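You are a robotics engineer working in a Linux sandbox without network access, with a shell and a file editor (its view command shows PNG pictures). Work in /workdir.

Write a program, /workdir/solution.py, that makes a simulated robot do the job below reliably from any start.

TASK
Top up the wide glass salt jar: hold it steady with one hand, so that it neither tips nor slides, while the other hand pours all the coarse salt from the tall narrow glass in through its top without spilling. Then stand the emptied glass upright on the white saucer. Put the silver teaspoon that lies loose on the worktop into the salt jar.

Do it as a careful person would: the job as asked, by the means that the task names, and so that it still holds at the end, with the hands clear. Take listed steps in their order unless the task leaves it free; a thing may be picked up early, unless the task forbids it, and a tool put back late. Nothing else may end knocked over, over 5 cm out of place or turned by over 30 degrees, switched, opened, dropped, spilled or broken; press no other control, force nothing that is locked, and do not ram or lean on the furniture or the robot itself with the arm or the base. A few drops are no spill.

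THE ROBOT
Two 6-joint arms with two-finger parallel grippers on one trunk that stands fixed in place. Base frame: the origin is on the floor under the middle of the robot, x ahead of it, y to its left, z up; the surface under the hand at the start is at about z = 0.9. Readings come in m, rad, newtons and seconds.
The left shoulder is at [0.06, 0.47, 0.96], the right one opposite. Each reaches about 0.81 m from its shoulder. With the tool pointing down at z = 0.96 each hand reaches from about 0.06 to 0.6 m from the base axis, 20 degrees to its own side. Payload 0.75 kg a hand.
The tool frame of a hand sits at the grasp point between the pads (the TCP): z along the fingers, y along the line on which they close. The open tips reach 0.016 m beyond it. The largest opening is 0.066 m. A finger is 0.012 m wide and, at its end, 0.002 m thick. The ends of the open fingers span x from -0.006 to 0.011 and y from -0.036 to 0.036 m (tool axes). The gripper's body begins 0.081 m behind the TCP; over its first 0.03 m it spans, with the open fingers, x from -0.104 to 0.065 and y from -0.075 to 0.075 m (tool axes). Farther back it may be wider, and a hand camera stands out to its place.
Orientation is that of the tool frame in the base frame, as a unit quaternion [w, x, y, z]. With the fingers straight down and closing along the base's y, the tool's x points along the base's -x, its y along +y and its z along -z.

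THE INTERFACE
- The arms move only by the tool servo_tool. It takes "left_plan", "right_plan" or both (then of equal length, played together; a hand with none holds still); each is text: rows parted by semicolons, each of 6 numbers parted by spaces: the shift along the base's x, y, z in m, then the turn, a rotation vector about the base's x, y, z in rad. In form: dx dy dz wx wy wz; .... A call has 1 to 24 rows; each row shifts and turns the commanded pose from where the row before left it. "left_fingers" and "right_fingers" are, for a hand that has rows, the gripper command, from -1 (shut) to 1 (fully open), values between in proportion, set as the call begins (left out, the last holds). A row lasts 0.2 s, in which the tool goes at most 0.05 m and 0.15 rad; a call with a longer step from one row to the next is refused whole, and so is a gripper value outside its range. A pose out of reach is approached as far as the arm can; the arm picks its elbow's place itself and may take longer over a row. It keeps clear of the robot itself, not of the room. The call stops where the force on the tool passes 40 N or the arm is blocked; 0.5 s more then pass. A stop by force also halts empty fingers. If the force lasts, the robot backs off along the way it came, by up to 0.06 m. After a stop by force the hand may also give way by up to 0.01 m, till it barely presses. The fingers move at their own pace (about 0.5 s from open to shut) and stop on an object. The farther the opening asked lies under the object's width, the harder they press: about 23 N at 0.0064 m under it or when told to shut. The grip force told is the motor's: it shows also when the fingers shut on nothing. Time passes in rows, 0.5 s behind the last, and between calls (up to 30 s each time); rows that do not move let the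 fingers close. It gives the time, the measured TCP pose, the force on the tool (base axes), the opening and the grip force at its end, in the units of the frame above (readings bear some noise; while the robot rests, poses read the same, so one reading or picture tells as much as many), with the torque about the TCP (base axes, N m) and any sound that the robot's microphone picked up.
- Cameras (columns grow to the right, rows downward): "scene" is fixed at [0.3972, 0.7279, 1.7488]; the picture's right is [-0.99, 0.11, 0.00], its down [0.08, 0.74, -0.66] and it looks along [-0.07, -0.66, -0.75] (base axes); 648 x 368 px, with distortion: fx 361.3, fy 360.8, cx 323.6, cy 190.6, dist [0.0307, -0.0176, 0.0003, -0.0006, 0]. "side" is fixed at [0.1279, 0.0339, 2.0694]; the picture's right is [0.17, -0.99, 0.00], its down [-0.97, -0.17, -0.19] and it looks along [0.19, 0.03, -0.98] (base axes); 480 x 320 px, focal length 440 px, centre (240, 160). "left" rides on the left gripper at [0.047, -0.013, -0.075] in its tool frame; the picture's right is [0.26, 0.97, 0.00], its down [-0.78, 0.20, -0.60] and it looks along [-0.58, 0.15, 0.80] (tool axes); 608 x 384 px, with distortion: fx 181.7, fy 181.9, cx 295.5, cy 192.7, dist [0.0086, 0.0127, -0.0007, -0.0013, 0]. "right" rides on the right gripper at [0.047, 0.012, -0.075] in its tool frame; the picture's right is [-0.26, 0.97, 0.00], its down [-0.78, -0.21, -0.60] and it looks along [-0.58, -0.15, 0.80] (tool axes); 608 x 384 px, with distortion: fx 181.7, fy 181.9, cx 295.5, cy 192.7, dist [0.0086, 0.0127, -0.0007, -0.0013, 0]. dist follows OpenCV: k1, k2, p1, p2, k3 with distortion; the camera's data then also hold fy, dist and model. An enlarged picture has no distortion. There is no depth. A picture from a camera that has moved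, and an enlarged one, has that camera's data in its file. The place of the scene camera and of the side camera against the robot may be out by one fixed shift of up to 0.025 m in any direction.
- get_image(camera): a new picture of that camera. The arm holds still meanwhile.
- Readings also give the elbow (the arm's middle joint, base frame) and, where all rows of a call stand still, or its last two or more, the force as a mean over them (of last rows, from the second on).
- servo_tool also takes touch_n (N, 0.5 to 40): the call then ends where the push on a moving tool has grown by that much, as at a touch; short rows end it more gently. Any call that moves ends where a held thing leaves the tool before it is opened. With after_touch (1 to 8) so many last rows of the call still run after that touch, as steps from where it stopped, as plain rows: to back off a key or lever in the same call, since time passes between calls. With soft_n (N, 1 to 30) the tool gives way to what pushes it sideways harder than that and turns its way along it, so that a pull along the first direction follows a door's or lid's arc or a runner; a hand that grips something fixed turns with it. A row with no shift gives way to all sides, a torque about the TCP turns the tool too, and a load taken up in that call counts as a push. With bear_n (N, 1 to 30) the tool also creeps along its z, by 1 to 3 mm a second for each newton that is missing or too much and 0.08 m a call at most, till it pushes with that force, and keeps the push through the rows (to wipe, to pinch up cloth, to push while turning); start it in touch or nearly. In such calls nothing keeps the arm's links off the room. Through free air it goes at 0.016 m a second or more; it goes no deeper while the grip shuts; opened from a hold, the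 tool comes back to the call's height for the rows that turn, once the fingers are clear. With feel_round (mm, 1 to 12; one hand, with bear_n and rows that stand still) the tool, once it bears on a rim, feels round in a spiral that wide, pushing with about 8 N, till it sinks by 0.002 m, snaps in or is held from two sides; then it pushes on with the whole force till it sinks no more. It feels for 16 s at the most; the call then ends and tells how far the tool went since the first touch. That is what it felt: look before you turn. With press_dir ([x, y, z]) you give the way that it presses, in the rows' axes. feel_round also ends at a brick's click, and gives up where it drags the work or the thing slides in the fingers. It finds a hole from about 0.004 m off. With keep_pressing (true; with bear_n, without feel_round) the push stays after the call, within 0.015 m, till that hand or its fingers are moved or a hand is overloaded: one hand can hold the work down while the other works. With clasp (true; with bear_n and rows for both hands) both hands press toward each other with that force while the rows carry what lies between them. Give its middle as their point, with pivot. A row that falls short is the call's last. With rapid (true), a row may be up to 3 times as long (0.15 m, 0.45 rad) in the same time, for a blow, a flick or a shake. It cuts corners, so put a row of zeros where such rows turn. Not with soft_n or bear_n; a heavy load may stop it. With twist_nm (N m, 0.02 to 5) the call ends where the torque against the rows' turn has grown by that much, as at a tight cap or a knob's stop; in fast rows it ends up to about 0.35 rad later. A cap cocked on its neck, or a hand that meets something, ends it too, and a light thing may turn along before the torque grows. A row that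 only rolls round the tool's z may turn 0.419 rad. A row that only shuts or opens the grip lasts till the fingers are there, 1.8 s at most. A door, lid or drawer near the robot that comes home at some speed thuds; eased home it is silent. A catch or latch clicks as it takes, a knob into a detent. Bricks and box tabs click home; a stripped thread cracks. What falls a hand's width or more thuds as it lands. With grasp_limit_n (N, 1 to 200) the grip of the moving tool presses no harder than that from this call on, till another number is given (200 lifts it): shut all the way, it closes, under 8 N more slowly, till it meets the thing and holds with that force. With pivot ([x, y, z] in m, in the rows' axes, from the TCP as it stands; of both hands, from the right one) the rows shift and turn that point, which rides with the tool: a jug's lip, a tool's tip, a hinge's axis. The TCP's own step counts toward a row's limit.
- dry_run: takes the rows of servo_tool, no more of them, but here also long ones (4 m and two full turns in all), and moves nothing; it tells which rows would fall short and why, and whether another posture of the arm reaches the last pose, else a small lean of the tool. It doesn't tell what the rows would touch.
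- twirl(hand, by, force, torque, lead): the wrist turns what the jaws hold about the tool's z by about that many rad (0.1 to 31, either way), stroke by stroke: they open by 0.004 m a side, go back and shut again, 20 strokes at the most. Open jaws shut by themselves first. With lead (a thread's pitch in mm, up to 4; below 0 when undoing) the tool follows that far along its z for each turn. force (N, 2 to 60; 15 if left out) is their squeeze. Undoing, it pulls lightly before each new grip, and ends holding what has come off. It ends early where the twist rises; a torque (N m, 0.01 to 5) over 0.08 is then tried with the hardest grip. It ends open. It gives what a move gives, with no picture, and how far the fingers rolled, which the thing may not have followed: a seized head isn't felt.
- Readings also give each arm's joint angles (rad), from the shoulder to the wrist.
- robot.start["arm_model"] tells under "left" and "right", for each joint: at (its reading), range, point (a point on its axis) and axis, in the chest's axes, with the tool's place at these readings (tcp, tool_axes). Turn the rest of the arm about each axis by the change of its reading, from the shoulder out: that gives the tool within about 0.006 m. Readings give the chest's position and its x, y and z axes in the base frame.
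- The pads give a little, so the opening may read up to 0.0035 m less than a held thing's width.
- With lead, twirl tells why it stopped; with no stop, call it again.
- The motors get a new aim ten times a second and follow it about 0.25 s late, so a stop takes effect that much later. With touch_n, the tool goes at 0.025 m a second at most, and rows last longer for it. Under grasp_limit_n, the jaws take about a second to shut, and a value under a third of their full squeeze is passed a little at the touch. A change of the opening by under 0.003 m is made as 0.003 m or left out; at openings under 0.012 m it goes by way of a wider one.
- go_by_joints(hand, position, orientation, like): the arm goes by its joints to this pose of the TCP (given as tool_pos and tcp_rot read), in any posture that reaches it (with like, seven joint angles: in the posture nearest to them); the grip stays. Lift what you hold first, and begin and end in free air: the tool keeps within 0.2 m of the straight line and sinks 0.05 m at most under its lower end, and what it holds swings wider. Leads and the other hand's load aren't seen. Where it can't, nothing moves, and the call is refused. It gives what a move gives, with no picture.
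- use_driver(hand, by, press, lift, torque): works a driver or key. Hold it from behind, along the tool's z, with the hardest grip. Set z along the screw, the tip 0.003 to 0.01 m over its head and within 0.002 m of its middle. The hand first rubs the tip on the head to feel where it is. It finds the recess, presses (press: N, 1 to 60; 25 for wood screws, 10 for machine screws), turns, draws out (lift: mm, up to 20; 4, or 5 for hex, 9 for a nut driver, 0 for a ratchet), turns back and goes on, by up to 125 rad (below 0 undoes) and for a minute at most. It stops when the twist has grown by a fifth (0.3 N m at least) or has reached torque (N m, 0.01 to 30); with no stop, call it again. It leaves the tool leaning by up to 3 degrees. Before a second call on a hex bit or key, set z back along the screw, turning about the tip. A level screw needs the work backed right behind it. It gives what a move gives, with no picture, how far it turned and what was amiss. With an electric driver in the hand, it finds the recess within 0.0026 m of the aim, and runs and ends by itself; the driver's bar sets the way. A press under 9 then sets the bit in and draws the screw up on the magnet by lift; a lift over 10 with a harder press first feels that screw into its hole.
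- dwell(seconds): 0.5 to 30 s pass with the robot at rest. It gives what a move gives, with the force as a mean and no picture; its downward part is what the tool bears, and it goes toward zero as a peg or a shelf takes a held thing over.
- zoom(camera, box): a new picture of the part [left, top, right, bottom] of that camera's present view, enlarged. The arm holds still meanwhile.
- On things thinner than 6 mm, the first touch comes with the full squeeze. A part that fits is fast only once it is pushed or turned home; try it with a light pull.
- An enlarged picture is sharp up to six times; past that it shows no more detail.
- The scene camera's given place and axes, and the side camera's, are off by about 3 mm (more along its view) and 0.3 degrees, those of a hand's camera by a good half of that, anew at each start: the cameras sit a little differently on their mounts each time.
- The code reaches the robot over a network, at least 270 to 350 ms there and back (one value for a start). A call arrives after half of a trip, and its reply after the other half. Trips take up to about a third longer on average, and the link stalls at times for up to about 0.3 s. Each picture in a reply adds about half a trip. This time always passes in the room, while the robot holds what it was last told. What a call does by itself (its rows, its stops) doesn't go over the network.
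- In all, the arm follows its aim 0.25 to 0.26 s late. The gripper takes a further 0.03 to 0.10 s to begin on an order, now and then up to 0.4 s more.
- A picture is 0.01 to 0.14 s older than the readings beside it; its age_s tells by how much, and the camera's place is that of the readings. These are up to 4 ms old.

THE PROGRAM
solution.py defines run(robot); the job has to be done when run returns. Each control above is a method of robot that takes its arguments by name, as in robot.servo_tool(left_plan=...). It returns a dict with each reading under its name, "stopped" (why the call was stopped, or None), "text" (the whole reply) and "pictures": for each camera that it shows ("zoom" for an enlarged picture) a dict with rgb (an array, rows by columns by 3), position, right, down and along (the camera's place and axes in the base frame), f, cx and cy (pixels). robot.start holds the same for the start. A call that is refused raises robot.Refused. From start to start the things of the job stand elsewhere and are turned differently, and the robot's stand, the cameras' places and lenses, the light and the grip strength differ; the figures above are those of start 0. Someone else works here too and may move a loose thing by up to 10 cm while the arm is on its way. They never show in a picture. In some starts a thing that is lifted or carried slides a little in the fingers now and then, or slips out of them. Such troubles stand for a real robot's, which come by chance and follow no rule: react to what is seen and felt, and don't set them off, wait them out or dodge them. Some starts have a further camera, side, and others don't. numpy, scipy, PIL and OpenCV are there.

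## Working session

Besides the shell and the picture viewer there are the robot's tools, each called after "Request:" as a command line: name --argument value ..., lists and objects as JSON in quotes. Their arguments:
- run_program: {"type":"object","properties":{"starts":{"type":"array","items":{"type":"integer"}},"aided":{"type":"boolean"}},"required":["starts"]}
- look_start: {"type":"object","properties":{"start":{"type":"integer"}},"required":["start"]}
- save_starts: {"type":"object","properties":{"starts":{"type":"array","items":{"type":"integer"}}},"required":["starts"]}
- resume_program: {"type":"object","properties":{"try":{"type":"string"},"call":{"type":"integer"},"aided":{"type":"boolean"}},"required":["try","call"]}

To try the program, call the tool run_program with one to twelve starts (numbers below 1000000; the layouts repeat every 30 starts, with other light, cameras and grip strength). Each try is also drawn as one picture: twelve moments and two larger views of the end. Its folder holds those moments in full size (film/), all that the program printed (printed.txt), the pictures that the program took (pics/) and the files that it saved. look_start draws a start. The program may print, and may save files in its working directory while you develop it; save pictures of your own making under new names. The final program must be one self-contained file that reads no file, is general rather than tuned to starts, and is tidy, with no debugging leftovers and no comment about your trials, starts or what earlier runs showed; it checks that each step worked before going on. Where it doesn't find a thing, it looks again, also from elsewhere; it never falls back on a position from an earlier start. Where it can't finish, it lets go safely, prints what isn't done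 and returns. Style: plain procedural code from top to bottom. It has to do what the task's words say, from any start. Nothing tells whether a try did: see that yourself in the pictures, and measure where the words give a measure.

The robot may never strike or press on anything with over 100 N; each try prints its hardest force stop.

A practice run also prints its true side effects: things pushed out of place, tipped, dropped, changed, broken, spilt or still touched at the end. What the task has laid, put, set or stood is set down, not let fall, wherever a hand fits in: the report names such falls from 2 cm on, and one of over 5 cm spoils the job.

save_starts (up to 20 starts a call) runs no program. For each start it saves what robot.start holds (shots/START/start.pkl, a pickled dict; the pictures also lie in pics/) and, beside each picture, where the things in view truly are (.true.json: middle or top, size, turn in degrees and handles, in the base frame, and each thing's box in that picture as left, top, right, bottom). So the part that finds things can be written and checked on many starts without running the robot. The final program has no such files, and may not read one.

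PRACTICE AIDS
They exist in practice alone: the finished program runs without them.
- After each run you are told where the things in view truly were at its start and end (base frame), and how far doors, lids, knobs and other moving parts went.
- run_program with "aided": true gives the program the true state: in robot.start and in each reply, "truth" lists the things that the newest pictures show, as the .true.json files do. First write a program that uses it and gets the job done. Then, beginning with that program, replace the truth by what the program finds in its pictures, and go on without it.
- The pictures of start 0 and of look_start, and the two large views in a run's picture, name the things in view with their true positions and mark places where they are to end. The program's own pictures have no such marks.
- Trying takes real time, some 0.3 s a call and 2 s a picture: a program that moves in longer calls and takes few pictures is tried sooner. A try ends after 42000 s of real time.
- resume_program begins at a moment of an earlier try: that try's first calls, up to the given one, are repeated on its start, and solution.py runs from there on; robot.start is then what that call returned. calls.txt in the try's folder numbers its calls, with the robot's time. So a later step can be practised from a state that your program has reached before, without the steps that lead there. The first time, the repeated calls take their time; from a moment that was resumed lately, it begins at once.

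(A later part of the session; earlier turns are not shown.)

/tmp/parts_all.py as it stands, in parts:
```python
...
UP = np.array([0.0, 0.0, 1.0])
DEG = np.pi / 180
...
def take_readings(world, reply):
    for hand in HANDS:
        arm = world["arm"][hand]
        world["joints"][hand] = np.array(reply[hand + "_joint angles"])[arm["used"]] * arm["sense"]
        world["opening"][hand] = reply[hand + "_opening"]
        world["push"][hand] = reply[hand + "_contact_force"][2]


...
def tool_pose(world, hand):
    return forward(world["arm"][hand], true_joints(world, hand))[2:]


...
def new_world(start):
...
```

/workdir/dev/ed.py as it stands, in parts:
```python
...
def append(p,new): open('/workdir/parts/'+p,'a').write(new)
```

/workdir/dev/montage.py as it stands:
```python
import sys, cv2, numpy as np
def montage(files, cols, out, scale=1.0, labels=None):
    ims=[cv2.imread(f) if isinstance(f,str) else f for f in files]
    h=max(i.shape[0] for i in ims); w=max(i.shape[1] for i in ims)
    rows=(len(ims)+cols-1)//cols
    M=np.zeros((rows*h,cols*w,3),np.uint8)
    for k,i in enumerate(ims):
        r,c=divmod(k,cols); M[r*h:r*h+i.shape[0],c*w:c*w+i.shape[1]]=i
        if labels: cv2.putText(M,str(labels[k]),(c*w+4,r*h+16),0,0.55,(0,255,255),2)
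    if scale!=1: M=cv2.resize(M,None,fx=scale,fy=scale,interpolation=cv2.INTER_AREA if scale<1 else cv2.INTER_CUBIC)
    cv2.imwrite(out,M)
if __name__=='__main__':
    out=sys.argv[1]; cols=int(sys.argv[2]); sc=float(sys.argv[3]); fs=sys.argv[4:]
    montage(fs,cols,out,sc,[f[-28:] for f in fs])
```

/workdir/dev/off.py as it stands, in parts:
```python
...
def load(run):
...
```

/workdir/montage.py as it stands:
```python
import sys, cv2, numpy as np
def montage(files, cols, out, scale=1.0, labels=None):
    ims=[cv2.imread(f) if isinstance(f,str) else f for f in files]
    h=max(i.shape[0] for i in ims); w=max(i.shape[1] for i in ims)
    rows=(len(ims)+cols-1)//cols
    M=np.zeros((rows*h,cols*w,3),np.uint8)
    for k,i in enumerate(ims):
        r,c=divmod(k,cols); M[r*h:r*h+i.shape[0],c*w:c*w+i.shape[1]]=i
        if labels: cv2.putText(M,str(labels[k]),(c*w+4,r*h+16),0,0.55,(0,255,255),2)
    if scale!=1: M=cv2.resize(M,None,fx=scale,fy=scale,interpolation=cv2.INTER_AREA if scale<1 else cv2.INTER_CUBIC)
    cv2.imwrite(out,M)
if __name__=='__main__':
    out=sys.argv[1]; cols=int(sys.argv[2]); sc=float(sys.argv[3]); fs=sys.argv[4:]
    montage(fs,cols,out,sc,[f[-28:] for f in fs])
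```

View /workdir/v/m2.png

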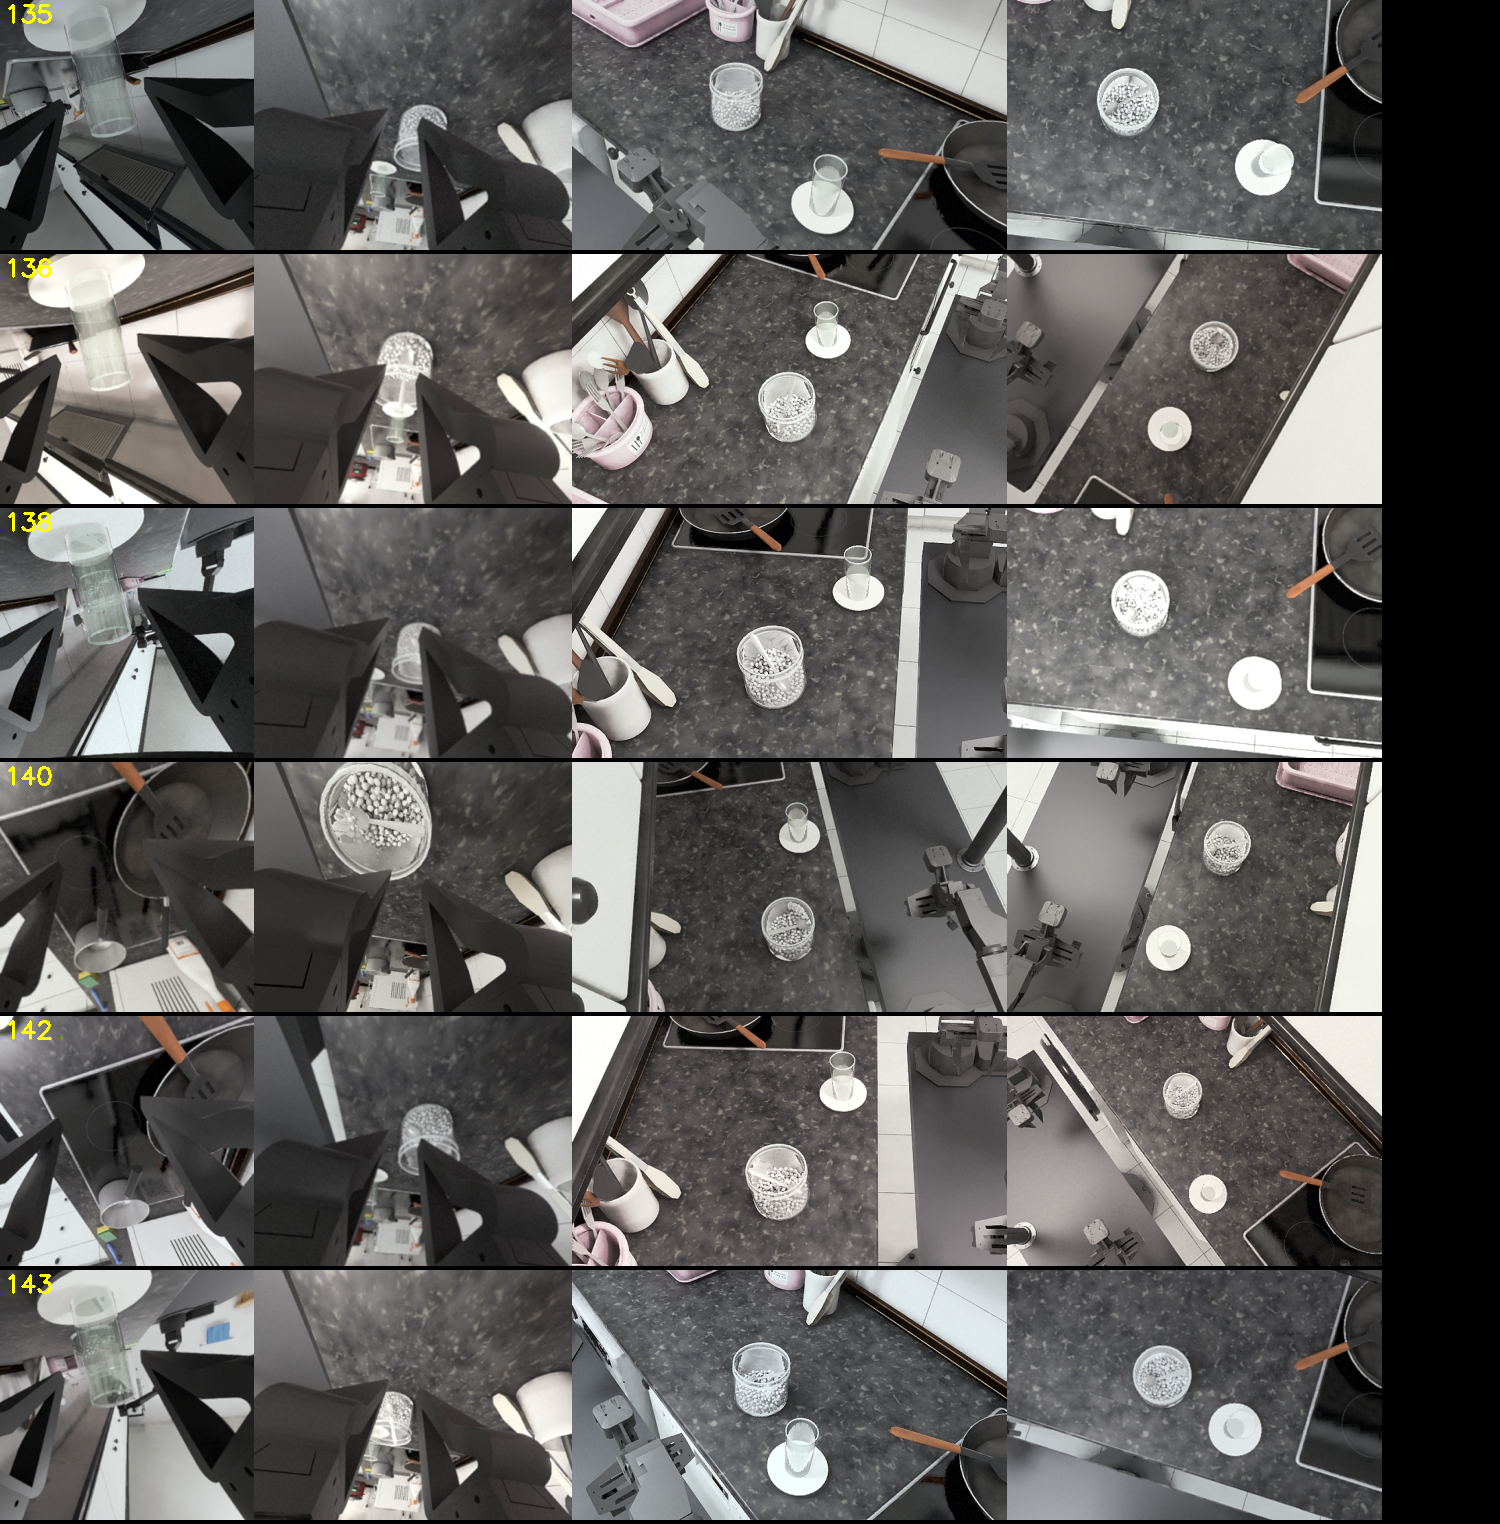

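Request:
run_program --starts '[136,144,148,152,154,169,177,161]'

```text
start 136: the program ran to its end; ended at 503 s after 210 calls; force stops 0; side effects: none; picture: runs/037_start136/film.png
truly, at the start (base frame, m): salt jar middle [0.433, 0.051, 0.959], turned -80.0 degrees; beer glass middle [0.582, -0.211, 0.963], turned 89.0 degrees; saucer middle [0.45, -0.208, 0.907], turned -8.0 degrees; long teaspoon middle [0.366, 0.196, 0.904], turned -32.0 degrees; dishwasher start button middle [0.238, -0.359, 0.783], slid to -0.0 (shut 0.0, open 0.002); washer programme dial middle [0.192, 0.641, 0.793], turned to 0.0 degrees (shut 0.0, open 270.0); slotted turner middle [0.635, -0.475, 0.951], turned -49.0 degrees; saucepan middle [0.451, -0.802, 0.967], turned 75.0 degrees
truly, at the end (base frame, m): salt jar middle [0.433, 0.051, 0.959], turned -79.0 degrees; beer glass middle [0.453, -0.206, 0.969], turned 96.0 degrees; saucer middle [0.45, -0.208, 0.907], turned -8.0 degrees; long teaspoon middle [0.437, 0.049, 0.976], turned 87.0 degrees; dishwasher delay button middle [0.238, -0.224, 0.783], slid to -0.0 (shut 0.0, open 0.002); dishwasher power button middle [0.238, 0.113, 0.783], slid to -0.0 (shut 0.0, open 0.002); dishwasher eco button middle [0.238, 0.069, 0.783], slid to -0.0 (shut 0.0, open 0.002); dishwasher start button middle [0.238, -0.359, 0.783], slid to -0.0 (shut 0.0, open 0.002); dishwasher auto button middle [0.238, 0.037, 0.783], slid to -0.0 (shut 0.0, open 0.002); dishwasher quick button middle [0.238, -0.027, 0.783], slid to -0.0 (shut 0.0, open 0.002); dishwasher intensive button middle [0.238, 0.005, 0.783], slid to -0.0 (shut 0.0, open 0.002)
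truly, parts that move: dishwasher start button slides from 0 (shut) to 2 (open) mm: -0 at the start, -0 to -0 on the way, -0 at the end; washer programme dial turns from 0 (shut) to 270 (open) degrees: 0 at the start, 0 to 0 on the way, 0 at the end; dishwasher eco button slides from 0 (shut) to 2 (open) mm: -0 at the start, -0 to -0 on the way, -0 at the end; dishwasher auto button slides from 0 (shut) to 2 (open) mm: -0 at the start, -0 to -0 on the way, -0 at the end; tongs arm turns from 0 (shut) to 18 (open) degrees: 0.2 at the start, 0.2 to 0.2 on the way, 0.2 at the end; washer start button slides from 0 (shut) to 2 (open) mm: -0 at the start, -0 to -0 on the way, -0 at the end; washer spin speed button slides from 0 (shut) to 2 (open) mm: -0 at the start, -0 to -0 on the way, -0 at the end; washer extra rinse button slides from 0 (shut) to 2 (open) mm: -0 at the start, -0 to -0 on the way, -0 at the end
  [331] alike -> scene 4.6 (0.55)
  [332] alike -> side 4.7 (0.30)
Done: the salt is in the jar, the glass on the saucer and the teaspoon in the jar.

start 144: the program ran to its end; ended at 510 s after 210 calls; force stops 0; side effects: none; picture: runs/037_start144/film.png
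truly, at the start (base frame, m): salt jar middle [0.494, 0.055, 0.959], turned -59.0 degrees; beer glass middle [0.596, -0.246, 0.963], turned -131.0 degrees; saucer middle [0.339, -0.338, 0.907], turned 113.0 degrees; long teaspoon middle [0.387, 0.262, 0.904], turned 52.0 degrees; washer extra rinse button middle [0.25, 0.462, 0.776], slid to -0.0 (shut 0.0, open 0.002); washer temperature button middle [0.25, 0.496, 0.776], slid to -0.0 (shut 0.0, open 0.002); washer spin speed button middle [0.25, 0.428, 0.776], slid to -0.0 (shut 0.0, open 0.002); washer programme dial middle [0.242, 0.59, 0.793], turned to 0.0 degrees (shut 0.0, open 270.0); washer start button middle [0.25, 0.333, 0.776], slid to -0.0 (shut 0.0, open 0.002)
truly, at the end (base frame, m): salt jar middle [0.494, 0.055, 0.959], turned -59.0 degrees; beer glass middle [0.34, -0.339, 0.969], turned -168.0 degrees; saucer middle [0.339, -0.338, 0.907], turned 113.0 degrees; long teaspoon middle [0.507, 0.051, 0.979], turned 138.0 degrees; dishwasher quick button middle [0.288, -0.077, 0.783], slid to -0.0 (shut 0.0, open 0.002); dishwasher power button middle [0.288, 0.063, 0.783], slid to -0.0 (shut 0.0, open 0.002); dishwasher intensive button middle [0.288, -0.045, 0.783], slid to -0.0 (shut 0.0, open 0.002); dishwasher eco button middle [0.288, 0.019, 0.783], slid to -0.0 (shut 0.0, open 0.002); dishwasher auto button middle [0.288, -0.013, 0.783], slid to -0.0 (shut 0.0, open 0.002)
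truly, parts that move: washer extra rinse button slides from 0 (shut) to 2 (open) mm: -0 at the start, -0 to -0 on the way, -0 at the end; washer temperature button slides from 0 (shut) to 2 (open) mm: -0 at the start, -0 to -0 on the way, -0 at the end; washer spin speed button slides from 0 (shut) to 2 (open) mm: -0 at the start, -0 to -0 on the way, -0 at the end; washer programme dial turns from 0 (shut) to 270 (open) degrees: 0 at the start, 0 to 0 on the way, 0 at the end; washer start button slides from 0 (shut) to 2 (open) mm: -0 at the start, -0 to -0 on the way, -0 at the end; dishwasher power button slides from 0 (shut) to 2 (open) mm: -0 at the start, -0 to -0 on the way, -0 at the end; dishwasher eco button slides from 0 (shut) to 2 (open) mm: -0 at the start, -0 to -0 on the way, -0 at the end; dishwasher auto button slides from 0 (shut) to 2 (open) mm: -0 at the start, -0 to -0 on the way, -0 at the end
  [336] alike -> scene 4.6 (0.27)
  [337] alike -> side 4.6 (0.47)
Done: the salt is in the jar, the glass on the saucer and the teaspoon in the jar.

start 148: the program ran to its end; ended at 501 s after 204 calls; force stops 0; side effects: none; picture: runs/037_start148/film.png
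truly, at the start (base frame, m): salt jar middle [0.48, -0.012, 0.959], turned -62.0 degrees; beer glass middle [0.592, -0.146, 0.963], turned 169.0 degrees; saucer middle [0.32, -0.316, 0.907], turned -23.0 degrees; long teaspoon middle [0.33, 0.255, 0.904], turned 128.0 degrees; saucepan middle [0.451, -0.752, 0.967], turned 75.0 degrees; dishwasher start button middle [0.238, -0.309, 0.783], slid to -0.0 (shut 0.0, open 0.002); slotted turner middle [0.635, -0.425, 0.951], turned -49.0 degrees; washer programme dial middle [0.192, 0.691, 0.793], turned to 0.0 degrees (shut 0.0, open 270.0)
truly, at the end (base frame, m): salt jar middle [0.483, -0.017, 0.959], turned -58.0 degrees; beer glass middle [0.322, -0.317, 0.969], turned 104.0 degrees; saucer middle [0.32, -0.316, 0.907], turned -23.0 degrees; long teaspoon middle [0.497, -0.018, 0.984], turned 139.0 degrees; dishwasher half load button middle [0.238, -0.211, 0.783], slid to -0.0 (shut 0.0, open 0.002); dishwasher delay button middle [0.238, -0.174, 0.783], slid to -0.0 (shut 0.0, open 0.002); dishwasher eco button middle [0.238, 0.119, 0.783], slid to -0.0 (shut 0.0, open 0.002); dishwasher start button middle [0.238, -0.309, 0.783], slid to -0.0 (shut 0.0, open 0.002); dishwasher auto button middle [0.238, 0.087, 0.783], slid to -0.0 (shut 0.0, open 0.002); dishwasher intensive button middle [0.238, 0.055, 0.783], slid to -0.0 (shut 0.0, open 0.002); dishwasher quick button middle [0.238, 0.023, 0.783], slid to -0.0 (shut 0.0, open 0.002)
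truly, parts that move: dishwasher start button slides from 0 (shut) to 2 (open) mm: -0 at the start, -0 to -0 on the way, -0 at the end; washer programme dial turns from 0 (shut) to 270 (open) degrees: 0 at the start, 0 to 0 on the way, 0 at the end; tongs arm turns from 0 (shut) to 18 (open) degrees: 0.2 at the start, 0.2 to 0.2 on the way, 0.2 at the end; dishwasher auto button slides from 0 (shut) to 2 (open) mm: -0 at the start, -0 to -0 on the way, -0 at the end; dishwasher intensive button slides from 0 (shut) to 2 (open) mm: -0 at the start, -0 to -0 on the way, -0 at the end; dishwasher quick button slides from 0 (shut) to 2 (open) mm: -0 at the start, -0 to -0 on the way, -0 at the end; dishwasher delay button slides from 0 (shut) to 2 (open) mm: -0 at the start, -0 to -0 on the way, -0 at the end; dishwasher half load button slides from 0 (shut) to 2 (open) mm: -0 at the start, -0 to -0 on the way, -0 at the end
  [327] alike -> scene 4.5 (0.76)
  [328] alike -> side 4.8 (0.43)
Done: the salt is in the jar, the glass on the saucer and the teaspoon in the jar.

start 152: the program ran to its end; ended at 514 s after 216 calls; force stops 0; side effects: none; picture: runs/037_start152/film.png
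truly, at the start (base frame, m): salt jar middle [0.517, 0.174, 0.959], turned 51.0 degrees; beer glass middle [0.602, -0.208, 0.963], turned -125.0 degrees; saucer middle [0.372, -0.179, 0.907], turned 149.0 degrees; long teaspoon middle [0.373, 0.292, 0.904], turned 113.0 degrees; washer spin speed button middle [0.25, 0.478, 0.776], slid to -0.0 (shut 0.0, open 0.002); washer extra rinse button middle [0.25, 0.512, 0.776], slid to -0.0 (shut 0.0, open 0.002); washer temperature button middle [0.25, 0.546, 0.776], slid to -0.0 (shut 0.0, open 0.002); washer start button middle [0.25, 0.384, 0.776], slid to -0.0 (shut 0.0, open 0.002); washer programme dial middle [0.242, 0.641, 0.793], turned to 0.0 degrees (shut 0.0, open 270.0)
truly, at the end (base frame, m): salt jar middle [0.517, 0.171, 0.959], turned 57.0 degrees; beer glass middle [0.372, -0.18, 0.969], turned -131.0 degrees; saucer middle [0.372, -0.179, 0.907], turned 149.0 degrees; long teaspoon middle [0.528, 0.161, 0.977], turned 97.0 degrees; dishwasher delay button middle [0.288, -0.224, 0.783], slid to -0.0 (shut 0.0, open 0.002); dishwasher half load button middle [0.288, -0.261, 0.783], slid to -0.0 (shut 0.0, open 0.002); dishwasher eco button middle [0.288, 0.069, 0.783], slid to -0.0 (shut 0.0, open 0.002); dishwasher auto button middle [0.288, 0.037, 0.783], slid to -0.0 (shut 0.0, open 0.002); dishwasher quick button middle [0.288, -0.027, 0.783], slid to -0.0 (shut 0.0, open 0.002); dishwasher intensive button middle [0.288, 0.005, 0.783], slid to -0.0 (shut 0.0, open 0.002)
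truly, parts that move: washer spin speed button slides from 0 (shut) to 2 (open) mm: -0 at the start, -0 to -0 on the way, -0 at the end; washer extra rinse button slides from 0 (shut) to 2 (open) mm: -0 at the start, -0 to -0 on the way, -0 at the end; washer temperature button slides from 0 (shut) to 2 (open) mm: -0 at the start, -0 to -0 on the way, -0 at the end; washer start button slides from 0 (shut) to 2 (open) mm: -0 at the start, -0 to -0 on the way, -0 at the end; washer programme dial turns from 0 (shut) to 270 (open) degrees: 0 at the start, 0 to 0 on the way, 0 at the end; dishwasher eco button slides from 0 (shut) to 2 (open) mm: -0 at the start, -0 to -0 on the way, -0 at the end; dishwasher power button slides from 0 (shut) to 2 (open) mm: -0 at the start, -0 to -0 on the way, -0 at the end; dishwasher auto button slides from 0 (shut) to 2 (open) mm: -0 at the start, -0 to -0 on the way, -0 at the end
  [341] alike -> scene 4.7 (0.43)
  [342] alike -> side 4.6 (0.70)
Done: the salt is in the jar, the glass on the saucer and the teaspoon in the jar.

start 154: the program ran to its end; ended at 657 s after 302 calls; force stops 0; side effects: none; picture: runs/037_start154/film.png
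truly, at the start (base frame, m): salt jar middle [0.502, 0.134, 0.959], turned 162.0 degrees; beer glass middle [0.421, -0.073, 0.963], turned 97.0 degrees; saucer middle [0.292, -0.313, 0.907], turned -78.0 degrees; long teaspoon middle [0.325, 0.274, 0.904], turned -136.0 degrees; oven function knob middle [0.262, -0.623, 0.8], turned to 0.0 degrees (shut 0.0, open 180.0); dishwasher start button middle [0.238, -0.359, 0.783], slid to -0.0 (shut 0.0, open 0.002); washer programme dial middle [0.192, 0.641, 0.793], turned to 0.0 degrees (shut 0.0, open 270.0); oven temperature knob middle [0.262, -0.693, 0.8], turned to 0.0 degrees (shut 0.0, open 275.0); slotted turner middle [0.635, -0.475, 0.951], turned -49.0 degrees; dishwasher half load button middle [0.238, -0.261, 0.783], slid to -0.0 (shut 0.0, open 0.002); saucepan middle [0.451, -0.802, 0.967], turned 75.0 degrees
truly, at the end (base frame, m): salt jar middle [0.505, 0.131, 0.959], turned 166.0 degrees; beer glass middle [0.293, -0.315, 0.969], turned 104.0 degrees; saucer middle [0.292, -0.313, 0.907], turned -78.0 degrees; long teaspoon middle [0.508, 0.131, 0.975], turned 123.0 degrees; dishwasher delay button middle [0.238, -0.224, 0.783], slid to -0.0 (shut 0.0, open 0.002); dishwasher half load button middle [0.238, -0.261, 0.783], slid to -0.0 (shut 0.0, open 0.002); dishwasher power button middle [0.238, 0.113, 0.783], slid to -0.0 (shut 0.0, open 0.002); dishwasher eco button middle [0.238, 0.069, 0.783], slid to -0.0 (shut 0.0, open 0.002); dishwasher start button middle [0.238, -0.359, 0.783], slid to -0.0 (shut 0.0, open 0.002); dishwasher auto button middle [0.238, 0.037, 0.783], slid to -0.0 (shut 0.0, open 0.002); dishwasher quick button middle [0.238, -0.027, 0.783], slid to -0.0 (shut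 0.0, open 0.002); dishwasher intensive button middle [0.238, 0.005, 0.783], slid to -0.0 (shut 0.0, open 0.002)
truly, parts that move: oven function knob turns from 0 (shut) to 180 (open) degrees: 0 at the start, 0 to 0 on the way, 0 at the end; dishwasher start button slides from 0 (shut) to 2 (open) mm: -0 at the start, -0 to -0 on the way, -0 at the end; washer programme dial turns from 0 (shut) to 270 (open) degrees: 0 at the start, 0 to 0 on the way, 0 at the end; oven temperature knob turns from 0 (shut) to 275 (open) degrees: 0 at the start, 0 to 0 on the way, 0 at the end; dishwasher half load button slides from 0 (shut) to 2 (open) mm: -0 at the start, -0 to -0 on the way, -0 at the end; dishwasher eco button slides from 0 (shut) to 2 (open) mm: -0 at the start, -0 to -0 on the way, -0 at the end; dishwasher power button slides from 0 (shut) to 2 (open) mm: -0 at the start, -0 to -0 on the way, -0 at the end; dishwasher auto button slides from 0 (shut) to 2 (open) mm: -0 at the start, -0 to -0 on the way, -0 at the end
  [164] carry_glass -> False
  [165] pour_salt -> False
  [414] come_to left spoon -> False
  [415] take_spoon -> False
  [416] put_spoon -> False
  [484] alike -> scene 4.6 (0.53)
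  [485] alike -> side 4.9 (0.33)
Done: the salt is in the jar, the glass on the saucer and the teaspoon in the jar.

start 169: the program ran to its end; ended at 494 s after 213 calls; force stops 0; side effects: none; picture: runs/037_start169/film.png
truly, at the start (base frame, m): salt jar middle [0.534, -0.089, 0.959], turned 86.0 degrees; beer glass middle [0.547, -0.208, 0.963], turned 1.0 degrees; saucer middle [0.355, -0.179, 0.907], turned -2.0 degrees; long teaspoon middle [0.323, 0.219, 0.904], turned 106.0 degrees; washer extra rinse button middle [0.25, 0.462, 0.776], slid to -0.0 (shut 0.0, open 0.002); washer temperature button middle [0.25, 0.496, 0.776], slid to -0.0 (shut 0.0, open 0.002); washer spin speed button middle [0.25, 0.428, 0.776], slid to -0.0 (shut 0.0, open 0.002); washer programme dial middle [0.242, 0.59, 0.793], turned to 0.0 degrees (shut 0.0, open 270.0); washer start button middle [0.25, 0.333, 0.776], slid to -0.0 (shut 0.0, open 0.002)
truly, at the end (base frame, m): salt jar middle [0.54, -0.094, 0.959], turned 94.0 degrees; beer glass middle [0.352, -0.175, 0.969], turned 102.0 degrees; saucer middle [0.355, -0.179, 0.907], turned -2.0 degrees; long teaspoon middle [0.544, -0.092, 0.969], turned 150.0 degrees; dishwasher delay button middle [0.288, -0.274, 0.783], slid to -0.0 (shut 0.0, open 0.002); dishwasher half load button middle [0.288, -0.311, 0.783], slid to -0.0 (shut 0.0, open 0.002); dishwasher quick button middle [0.288, -0.077, 0.783], slid to -0.0 (shut 0.0, open 0.002); dishwasher power button middle [0.288, 0.063, 0.783], slid to -0.0 (shut 0.0, open 0.002); dishwasher intensive button middle [0.288, -0.045, 0.783], slid to -0.0 (shut 0.0, open 0.002); dishwasher eco button middle [0.288, 0.019, 0.783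], slid to -0.0 (shut 0.0, open 0.002); dishwasher auto button middle [0.288, -0.013, 0.783], slid to -0.0 (shut 0.0, open 0.002)
truly, parts that move: washer extra rinse button slides from 0 (shut) to 2 (open) mm: -0 at the start, -0 to -0 on the way, -0 at the end; washer temperature button slides from 0 (shut) to 2 (open) mm: -0 at the start, -0 to -0 on the way, -0 at the end; washer spin speed button slides from 0 (shut) to 2 (open) mm: -0 at the start, -0 to -0 on the way, -0 at the end; washer programme dial turns from 0 (shut) to 270 (open) degrees: 0 at the start, 0 to 0 on the way, 0 at the end; washer start button slides from 0 (shut) to 2 (open) mm: -0 at the start, -0 to -0 on the way, -0 at the end; dishwasher power button slides from 0 (shut) to 2 (open) mm: -0 at the start, -0 to -0 on the way, -0 at the end; dishwasher eco button slides from 0 (shut) to 2 (open) mm: -0 at the start, -0 to -0 on the way, -0 at the end; dishwasher auto button slides from 0 (shut) to 2 (open) mm: -0 at the start, -0 to -0 on the way, -0 at the end
  [338] alike -> scene 4.6 (0.51)
  [339] alike -> side 4.7 (0.36)
Done: the salt is in the jar, the glass on the saucer and the teaspoon in the jar.

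start 177: the program ran to its end; ended at 506 s after 212 calls; force stops 0; side effects: none; picture: runs/037_start177/film.png
truly, at the start (base frame, m): salt jar middle [0.435, 0.216, 0.959], turned 43.0 degrees; beer glass middle [0.392, -0.072, 0.963], turned 20.0 degrees; saucer middle [0.355, -0.276, 0.907], turned 33.0 degrees; long teaspoon middle [0.325, 0.363, 0.904], turned 164.0 degrees; oven function knob middle [0.262, -0.573, 0.8], turned to 0.0 degrees (shut 0.0, open 180.0); oven temperature knob middle [0.262, -0.643, 0.8], turned to 0.0 degrees (shut 0.0, open 275.0); saucepan middle [0.451, -0.752, 0.967], turned 75.0 degrees; dishwasher start button middle [0.238, -0.309, 0.783], slid to -0.0 (shut 0.0, open 0.002); slotted turner middle [0.635, -0.425, 0.951], turned -49.0 degrees; front left ring knob middle [0.262, -0.723, 0.8], turned to 0.0 degrees (shut 0.0, open 240.0); washer programme dial middle [0.192, 0.691, 0.793], turned to 0.0 degrees (shut 0.0, open 270.0)
truly, at the end (base frame, m): salt jar middle [0.437, 0.211, 0.959], turned 50.0 degrees; beer glass middle [0.355, -0.273, 0.969], turned -11.0 degrees; saucer middle [0.355, -0.276, 0.907], turned 33.0 degrees; long teaspoon middle [0.438, 0.208, 0.971], turned 89.0 degrees; dishwasher half load button middle [0.238, -0.211, 0.783], slid to -0.0 (shut 0.0, open 0.002); dishwasher delay button middle [0.238, -0.174, 0.783], slid to -0.0 (shut 0.0, open 0.002); dishwasher power button middle [0.238, 0.163, 0.783], slid to -0.0 (shut 0.0, open 0.002); dishwasher eco button middle [0.238, 0.119, 0.783], slid to -0.0 (shut 0.0, open 0.002); dishwasher start button middle [0.238, -0.309, 0.783], slid to -0.0 (shut 0.0, open 0.002); dishwasher auto button middle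 [0.238, 0.087, 0.783], slid to -0.0 (shut 0.0, open 0.002); dishwasher intensive button middle [0.238, 0.055, 0.783], slid to -0.0 (shut 0.0, open 0.002); dishwasher quick button middle [0.238, 0.023, 0.783], slid to -0.0 (shut 0.0, open 0.002)
truly, parts that move: oven function knob turns from 0 (shut) to 180 (open) degrees: 0 at the start, 0 to 0 on the way, 0 at the end; oven temperature knob turns from 0 (shut) to 275 (open) degrees: 0 at the start, 0 to 0 on the way, 0 at the end; dishwasher start button slides from 0 (shut) to 2 (open) mm: -0 at the start, -0 to -0 on the way, -0 at the end; front left ring knob turns from 0 (shut) to 240 (open) degrees: 0 at the start, 0 to 0 on the way, 0 at the end; washer programme dial turns from 0 (shut) to 270 (open) degrees: 0 at the start, 0 to 0 on the way, 0 at the end; dishwasher auto button slides from 0 (shut) to 2 (open) mm: -0 at the start, -0 to -0 on the way, -0 at the end; dishwasher intensive button slides from 0 (shut) to 2 (open) mm: -0 at the start, -0 to -0 on the way, -0 at the end; dishwasher eco button slides from 0 (shut) to 2 (open) mm: -0 at the start, -0 to -0 on the way, -0 at the end
  [338] alike -> scene 5.0 (0.74)
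  [339] alike -> side 5.4 (0.19)
Done: the salt is in the jar, the glass on the saucer and the teaspoon in the jar.

start 161: the program ran to its end; ended at 493 s after 202 calls; force stops 0; side effects: none; picture: runs/037_start161/film.png
truly, at the start (base frame, m): salt jar middle [0.376, 0.145, 0.959], turned -36.0 degrees; beer glass middle [0.535, -0.156, 0.963], turned -61.0 degrees; saucer middle [0.296, -0.073, 0.907], turned 118.0 degrees; long teaspoon middle [0.423, 0.389, 0.904], turned -91.0 degrees; saucepan middle [0.451, -0.752, 0.967], turned 75.0 degrees; dishwasher start button middle [0.238, -0.309, 0.783], slid to -0.0 (shut 0.0, open 0.002); slotted turner middle [0.635, -0.425, 0.951], turned -49.0 degrees; washer programme dial middle [0.192, 0.691, 0.793], turned to 0.0 degrees (shut 0.0, open 270.0)
truly, at the end (base frame, m): salt jar middle [0.377, 0.145, 0.959], turned -36.0 degrees; beer glass middle [0.297, -0.073, 0.969], turned -44.0 degrees; saucer middle [0.296, -0.073, 0.907], turned 118.0 degrees; long teaspoon middle [0.383, 0.142, 0.98], turned -149.0 degrees; dishwasher half load button middle [0.238, -0.211, 0.783], slid to -0.0 (shut 0.0, open 0.002); dishwasher power button middle [0.238, 0.163, 0.783], slid to -0.0 (shut 0.0, open 0.002); dishwasher delay button middle [0.238, -0.174, 0.783], slid to -0.0 (shut 0.0, open 0.002); dishwasher eco button middle [0.238, 0.119, 0.783], slid to -0.0 (shut 0.0, open 0.002); dishwasher start button middle [0.238, -0.309, 0.783], slid to -0.0 (shut 0.0, open 0.002); dishwasher auto button middle [0.238, 0.087, 0.783], slid to -0.0 (shut 0.0, open 0.002); dishwasher intensive button middle [0.238, 0.055, 0.783], slid to -0.0 (shut 0.0, open 0.002); dishwasher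 quick button middle [0.238, 0.023, 0.783], slid to -0.0 (shut 0.0, open 0.002)
truly, parts that move: dishwasher start button slides from 0 (shut) to 2 (open) mm: -0 at the start, -0 to -0 on the way, -0 at the end; washer programme dial turns from 0 (shut) to 270 (open) degrees: 0 at the start, 0 to 0 on the way, 0 at the end; tongs arm turns from 0 (shut) to 18 (open) degrees: 0.2 at the start, 0.2 to 0.2 on the way, 0.2 at the end; dishwasher delay button slides from 0 (shut) to 2 (open) mm: -0 at the start, -0 to -0 on the way, -0 at the end; dishwasher half load button slides from 0 (shut) to 2 (open) mm: -0 at the start, -0 to -0 on the way, -0 at the end; washer start button slides from 0 (shut) to 2 (open) mm: -0 at the start, -0 to -0 on the way, -0 at the end; washer spin speed button slides from 0 (shut) to 2 (open) mm: -0 at the start, -0 to -0 on the way, -0 at the end; washer extra rinse button slides from 0 (shut) to 2 (open) mm: -0 at the start, -0 to -0 on the way, -0 at the end
  [326] alike -> scene 4.6 (0.40)
  [327] alike -> side 4.6 (0.78)
Done: the salt is in the jar, the glass on the saucer and the teaspoon in the jar.
```

```bash
cd /workdir/dev; cat > q6.py <<'EOF'
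from off import *
np.set_printoptions(precision=1)
T={'033_start98':(1,-3,3),'033_start102':(1,0,0),'033_start115':(1,0,1),'033_start120':(1,-1,1),'033_start132':(1,-1,1),'033_start128':(0,1,-1),
'034_start125':(4,-1,3),'034_start127':(1,-1,1),'034_start129':(2,-1,2),'034_start130':(2,-4,6),'034_start131':(1,0,1),'034_start134':(-4,3,-4),'034_start135':(1,-1,2),'034_start136':(0,0,0),'034_start138':(0,3,-2),'034_start140':(2,-2,2),'034_start142':(0,-1,1),'034_start143':(-1,3,-3),
'037_start136':(0,0,1),'037_start144':(0,0,0),'037_start148':(3,-5,4),'037_start152':(0,-3,6),'037_start154':(3,-3,4),'037_start169':(6,-5,8),'037_start177':(2,-5,7),'037_start161':(1,0,0)}
for run,d in T.items():
    L=pickle.load(open('/workdir/runs/%s/log.pkl'%run,'rb')); world=new_world(L[0][2]); world['calibration']=L[-1][3]['calibration']
    for i in [k for k,e in enumerate(L) if e[0]=='mark' and e[1]['text'].startswith('hold_jar -> True')]:
        sv=[k for k in range(i) if L[k][0]=='servo_tool'][-3:]
        jar0=L[sv[-1]][3]['things']['jar'][0]; jar1=L[i][3]['things']['jar'][0]
        P=[]
        for k in sv: take_readings(world,L[k][2]); P.append(tool_pose(world,'left'))
        p,R=P[-1]; y=R[:,1]*[1,1,0]; y/=np.linalg.norm(y); y*=np.sign(y@(p-jar0)); t=np.cross(UP,y); F=np.array([y,t,UP])
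        print(run[-8:],'az %4.0f pitch %2.0f'%(np.arctan2(y[1],y[0])/DEG,np.arcsin(-R[2,2])/DEG),'tilt %4.1f'%(np.arcsin(R[2,1]*np.sign(R[:,1]@y))/DEG),'tcp',F@(P[0][0]-jar0)*1000-[56.5,0,115],'moved',F@(p-P[0][0])*1000,'seen',(F@(jar1-jar0))[:2]*1000,'true',(F@np.r_[d[:2],0])[:2],d[2],'open %.1f'%(world['opening']['left']*1000))
EOF
python3 q6.py
```

```text
_start98 az   15 pitch 35 tilt  0.3 tcp [ 0.5 -7.4  1. ] moved [-0.6  0.8 -0.3] seen [ 0.2 -2.9] true [ 0.2 -3.2] 3 open 8.7
start102 az    0 pitch 35 tilt  0.1 tcp [ 0.7 -6.3 -0.1] moved [-0.4 -0.2  0.2] seen [-0.5 -1.2] true [ 1. -0.] 0 open 10.1
start115 az    1 pitch 35 tilt -0.5 tcp [ 1.3 -5.9 -1.5] moved [-0.6 -0.3  0.3] seen [-1.   0.9] true [ 1. -0.] 1 open 7.3
start120 az   15 pitch 35 tilt  0.2 tcp [ 0.8 -6.9  1.3] moved [ 0.3  0.7 -0.4] seen [ 2.7 -1.1] true [ 0.7 -1.2] 1 open 8.1
start132 az    0 pitch 35 tilt -0.2 tcp [ 0.6 -5.9 -1.1] moved [-0.4 -1.   0.2] seen [-0.8 -1. ] true [ 1. -1.] 1 open 10.6
start128 az   15 pitch 36 tilt  0.2 tcp [-0.2 -5.6 -0.6] moved [-1.   0.7 -1.2] seen [1.3 1.7] true [0.3 1. ] -1 open 9.3
start125 az   16 pitch 35 tilt -0.2 tcp [ 1.3 -6.6  0.1] moved [ 2.   0.8 -0.2] seen [ 1.8 -3.6] true [ 3.6 -2. ] 3 open 6.5
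start127 az   15 pitch 35 tilt -0.2 tcp [-0.6 -5.8  0.7] moved [ 0.3 -0.8  2.2] seen [ 0.4 -1. ] true [ 0.7 -1.2] 1 open 9.2
start129 az   15 pitch 35 tilt -0.1 tcp [ 0.8 -5.7  1.1] moved [ 0.9  0.5 -0.3] seen [ 1.1 -2.1] true [ 1.7 -1.5] 2 open 6.1
start130 az   -0 pitch 35 tilt -0.1 tcp [ 1.5 -6.3  0.9] moved [-1.6  0.4 -1.4] seen [ 0.3 -0.1] true [ 2. -4.] 6 open 7.6
start130 az    0 pitch 35 tilt -0.3 tcp [ 0.6 -5.7  0.2] moved [-0.  -0.1  0.2] seen [ 1.1 -2.5] true [ 2. -4.] 6 open 5.9
start131 az   15 pitch 35 tilt -0.1 tcp [-0.4 -6.3  0. ] moved [-0.3  0.3 -0.6] seen [-1.7 -2.1] true [ 1.  -0.3] 1 open 6.2
start131 az   16 pitch 35 tilt -0.4 tcp [ 0.1 -6.4 -0.2] moved [ 0.2  0.7 -0.2] seen [-1.  -1.5] true [ 1.  -0.3] 1 open 5.9
start134 az   30 pitch 35 tilt -0.6 tcp [-1.3 -6.1 -3.4] moved [-4.3 -1.   2.3] seen [-6.1 -0.4] true [-2.   4.6] -4 open 11.1
start135 az   15 pitch 35 tilt -0.0 tcp [-0.6 -6.8 -1.8] moved [ 0.2 -0.7  1.5] seen [-0.4 -1.4] true [ 0.7 -1.2] 2 open 10.4
start136 az    0 pitch 35 tilt -0.4 tcp [-0.1 -6.6 -1.3] moved [-0.3  0.2  1.2] seen [-0.5 -0.7] true [0. 0.] 0 open 6.2
start138 az   31 pitch 35 tilt -0.3 tcp [-0.1 -7.4 -1.6] moved [-2.5 -0.6 -0.8] seen [0.3 2. ] true [1.5 2.6] -2 open 11.0
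start140 az   15 pitch 35 tilt -0.0 tcp [-0.4 -5.6 -0.8] moved [ 0.3 -0.2  1.6] seen [-0.5 -0.1] true [ 1.4 -2.4] 2 open 5.9
start140 az   15 pitch 35 tilt  0.0 tcp [-0.6 -7.4 -1.1] moved [-0.   0.1  0.2] seen [-0.1 -0.4] true [ 1.4 -2.5] 2 open 7.9
start142 az   15 pitch 35 tilt  0.2 tcp [ 0.3 -6.8  0.9] moved [ 0.1  0.2 -1.6] seen [-0.5 -1.3] true [-0.3 -1. ] 1 open 9.7
start143 az   15 pitch 35 tilt -0.7 tcp [-0.3 -6.4 -2.7] moved [-2.8 -0.6 -1.4] seen [0.4 2.9] true [-0.2  3.2] -3 open 11.5
start136 az   -0 pitch 35 tilt -0.1 tcp [-0.7 -6.   0.8] moved [0.  0.1 3.4] seen [-0.8 -0.1] true [0. 0.] 1 open 5.6
start144 az   15 pitch 35 tilt -0.2 tcp [-0.5 -5.7  0. ] moved [ 0.1  0.2 -0.7] seen [-0.6 -0.8] true [0. 0.] 0 open 9.0
start148 az   15 pitch 35 tilt  0.6 tcp [ 0.4 -7.   5.4] moved [ 0.1 -0.1  1.3] seen [ 1.  -5.6] true [ 1.6 -5.6] 4 open 4.4
start152 az   -0 pitch 35 tilt -0.2 tcp [-0.4 -6.9  1.7] moved [0.2 1.1 0.6] seen [ 0.3 -5.1] true [ 0. -3.] 6 open 8.3
start154 az   15 pitch 35 tilt  0.3 tcp [ 1.  -7.6 -0.7] moved [-0.7 -0.3  0.2] seen [ 0.6 -0.8] true [ 2.1 -3.7] 4 open 9.6
start154 az   15 pitch 35 tilt  0.2 tcp [ 0.1 -6.  -0.8] moved [ 0.3 -0.2  0.8] seen [-0.6 -4. ] true [ 2.1 -3.7] 4 open 8.4
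start169 az   60 pitch 35 tilt -0.2 tcp [ 0.8 -7.  -0.8] moved [-1.8  0.1  3.2] seen [-0.1 -7.3] true [-1.3 -7.7] 8 open 6.9
start177 az   15 pitch 35 tilt -0.1 tcp [-1.3 -6.5  0.8] moved [0.4 1.  0. ] seen [-1.3 -4.4] true [ 0.6 -5.3] 7 open 7.2
start161 az   15 pitch 35 tilt -0.3 tcp [-0.7 -5.7 -0.8] moved [-0.   0.6  0.3] seen [-0.9  0.5] true [ 1.  -0.3] 0 open 6.2
```

```bash
cd /workdir; ls; cat build.sh; wc -l parts/*.py; cat dev/ed.py
```

```text
build.sh
dev
dump.py
montage.py
parts
pics
runs
shots
solution.py
start0
v
#!/bin/bash
cd /workdir
if [ "$1" = final ]; then cat parts/*.py > solution.py; else cat parts/*.py dev/wrap.py > solution.py; fi
python3 -c "import solution" && wc -l solution.py; rm -rf __pycache__
   18 parts/10_head.py
   80 parts/20_kin.py
   75 parts/30_cam.py
  132 parts/40_cal.py
  158 parts/50_room.py
  206 parts/55_move.py
  212 parts/60_plan.py
   79 parts/65_spoon.py
  176 parts/70_see.py
  154 parts/75_survey.py
  274 parts/80_job.py
  186 parts/85_spoonjob.py
 1750 total
def sub(p,*pairs):
    p='/workdir/parts/'+p; s=open(p).read()
    for a,b in pairs:
        assert s.count(a)==1,(p,a,s.count(a)); s=s.replace(a,b)
    open(p,'w').write(s)
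def between(p,a,b,new):
    p='/workdir/parts/'+p; s=open(p).read(); i=s.index(a); j=s.index(b,i) if b else len(s); open(p,'w').write(s[:i]+new+s[j:])
def append(p,new): open('/workdir/parts/'+p,'a').write(new)
```

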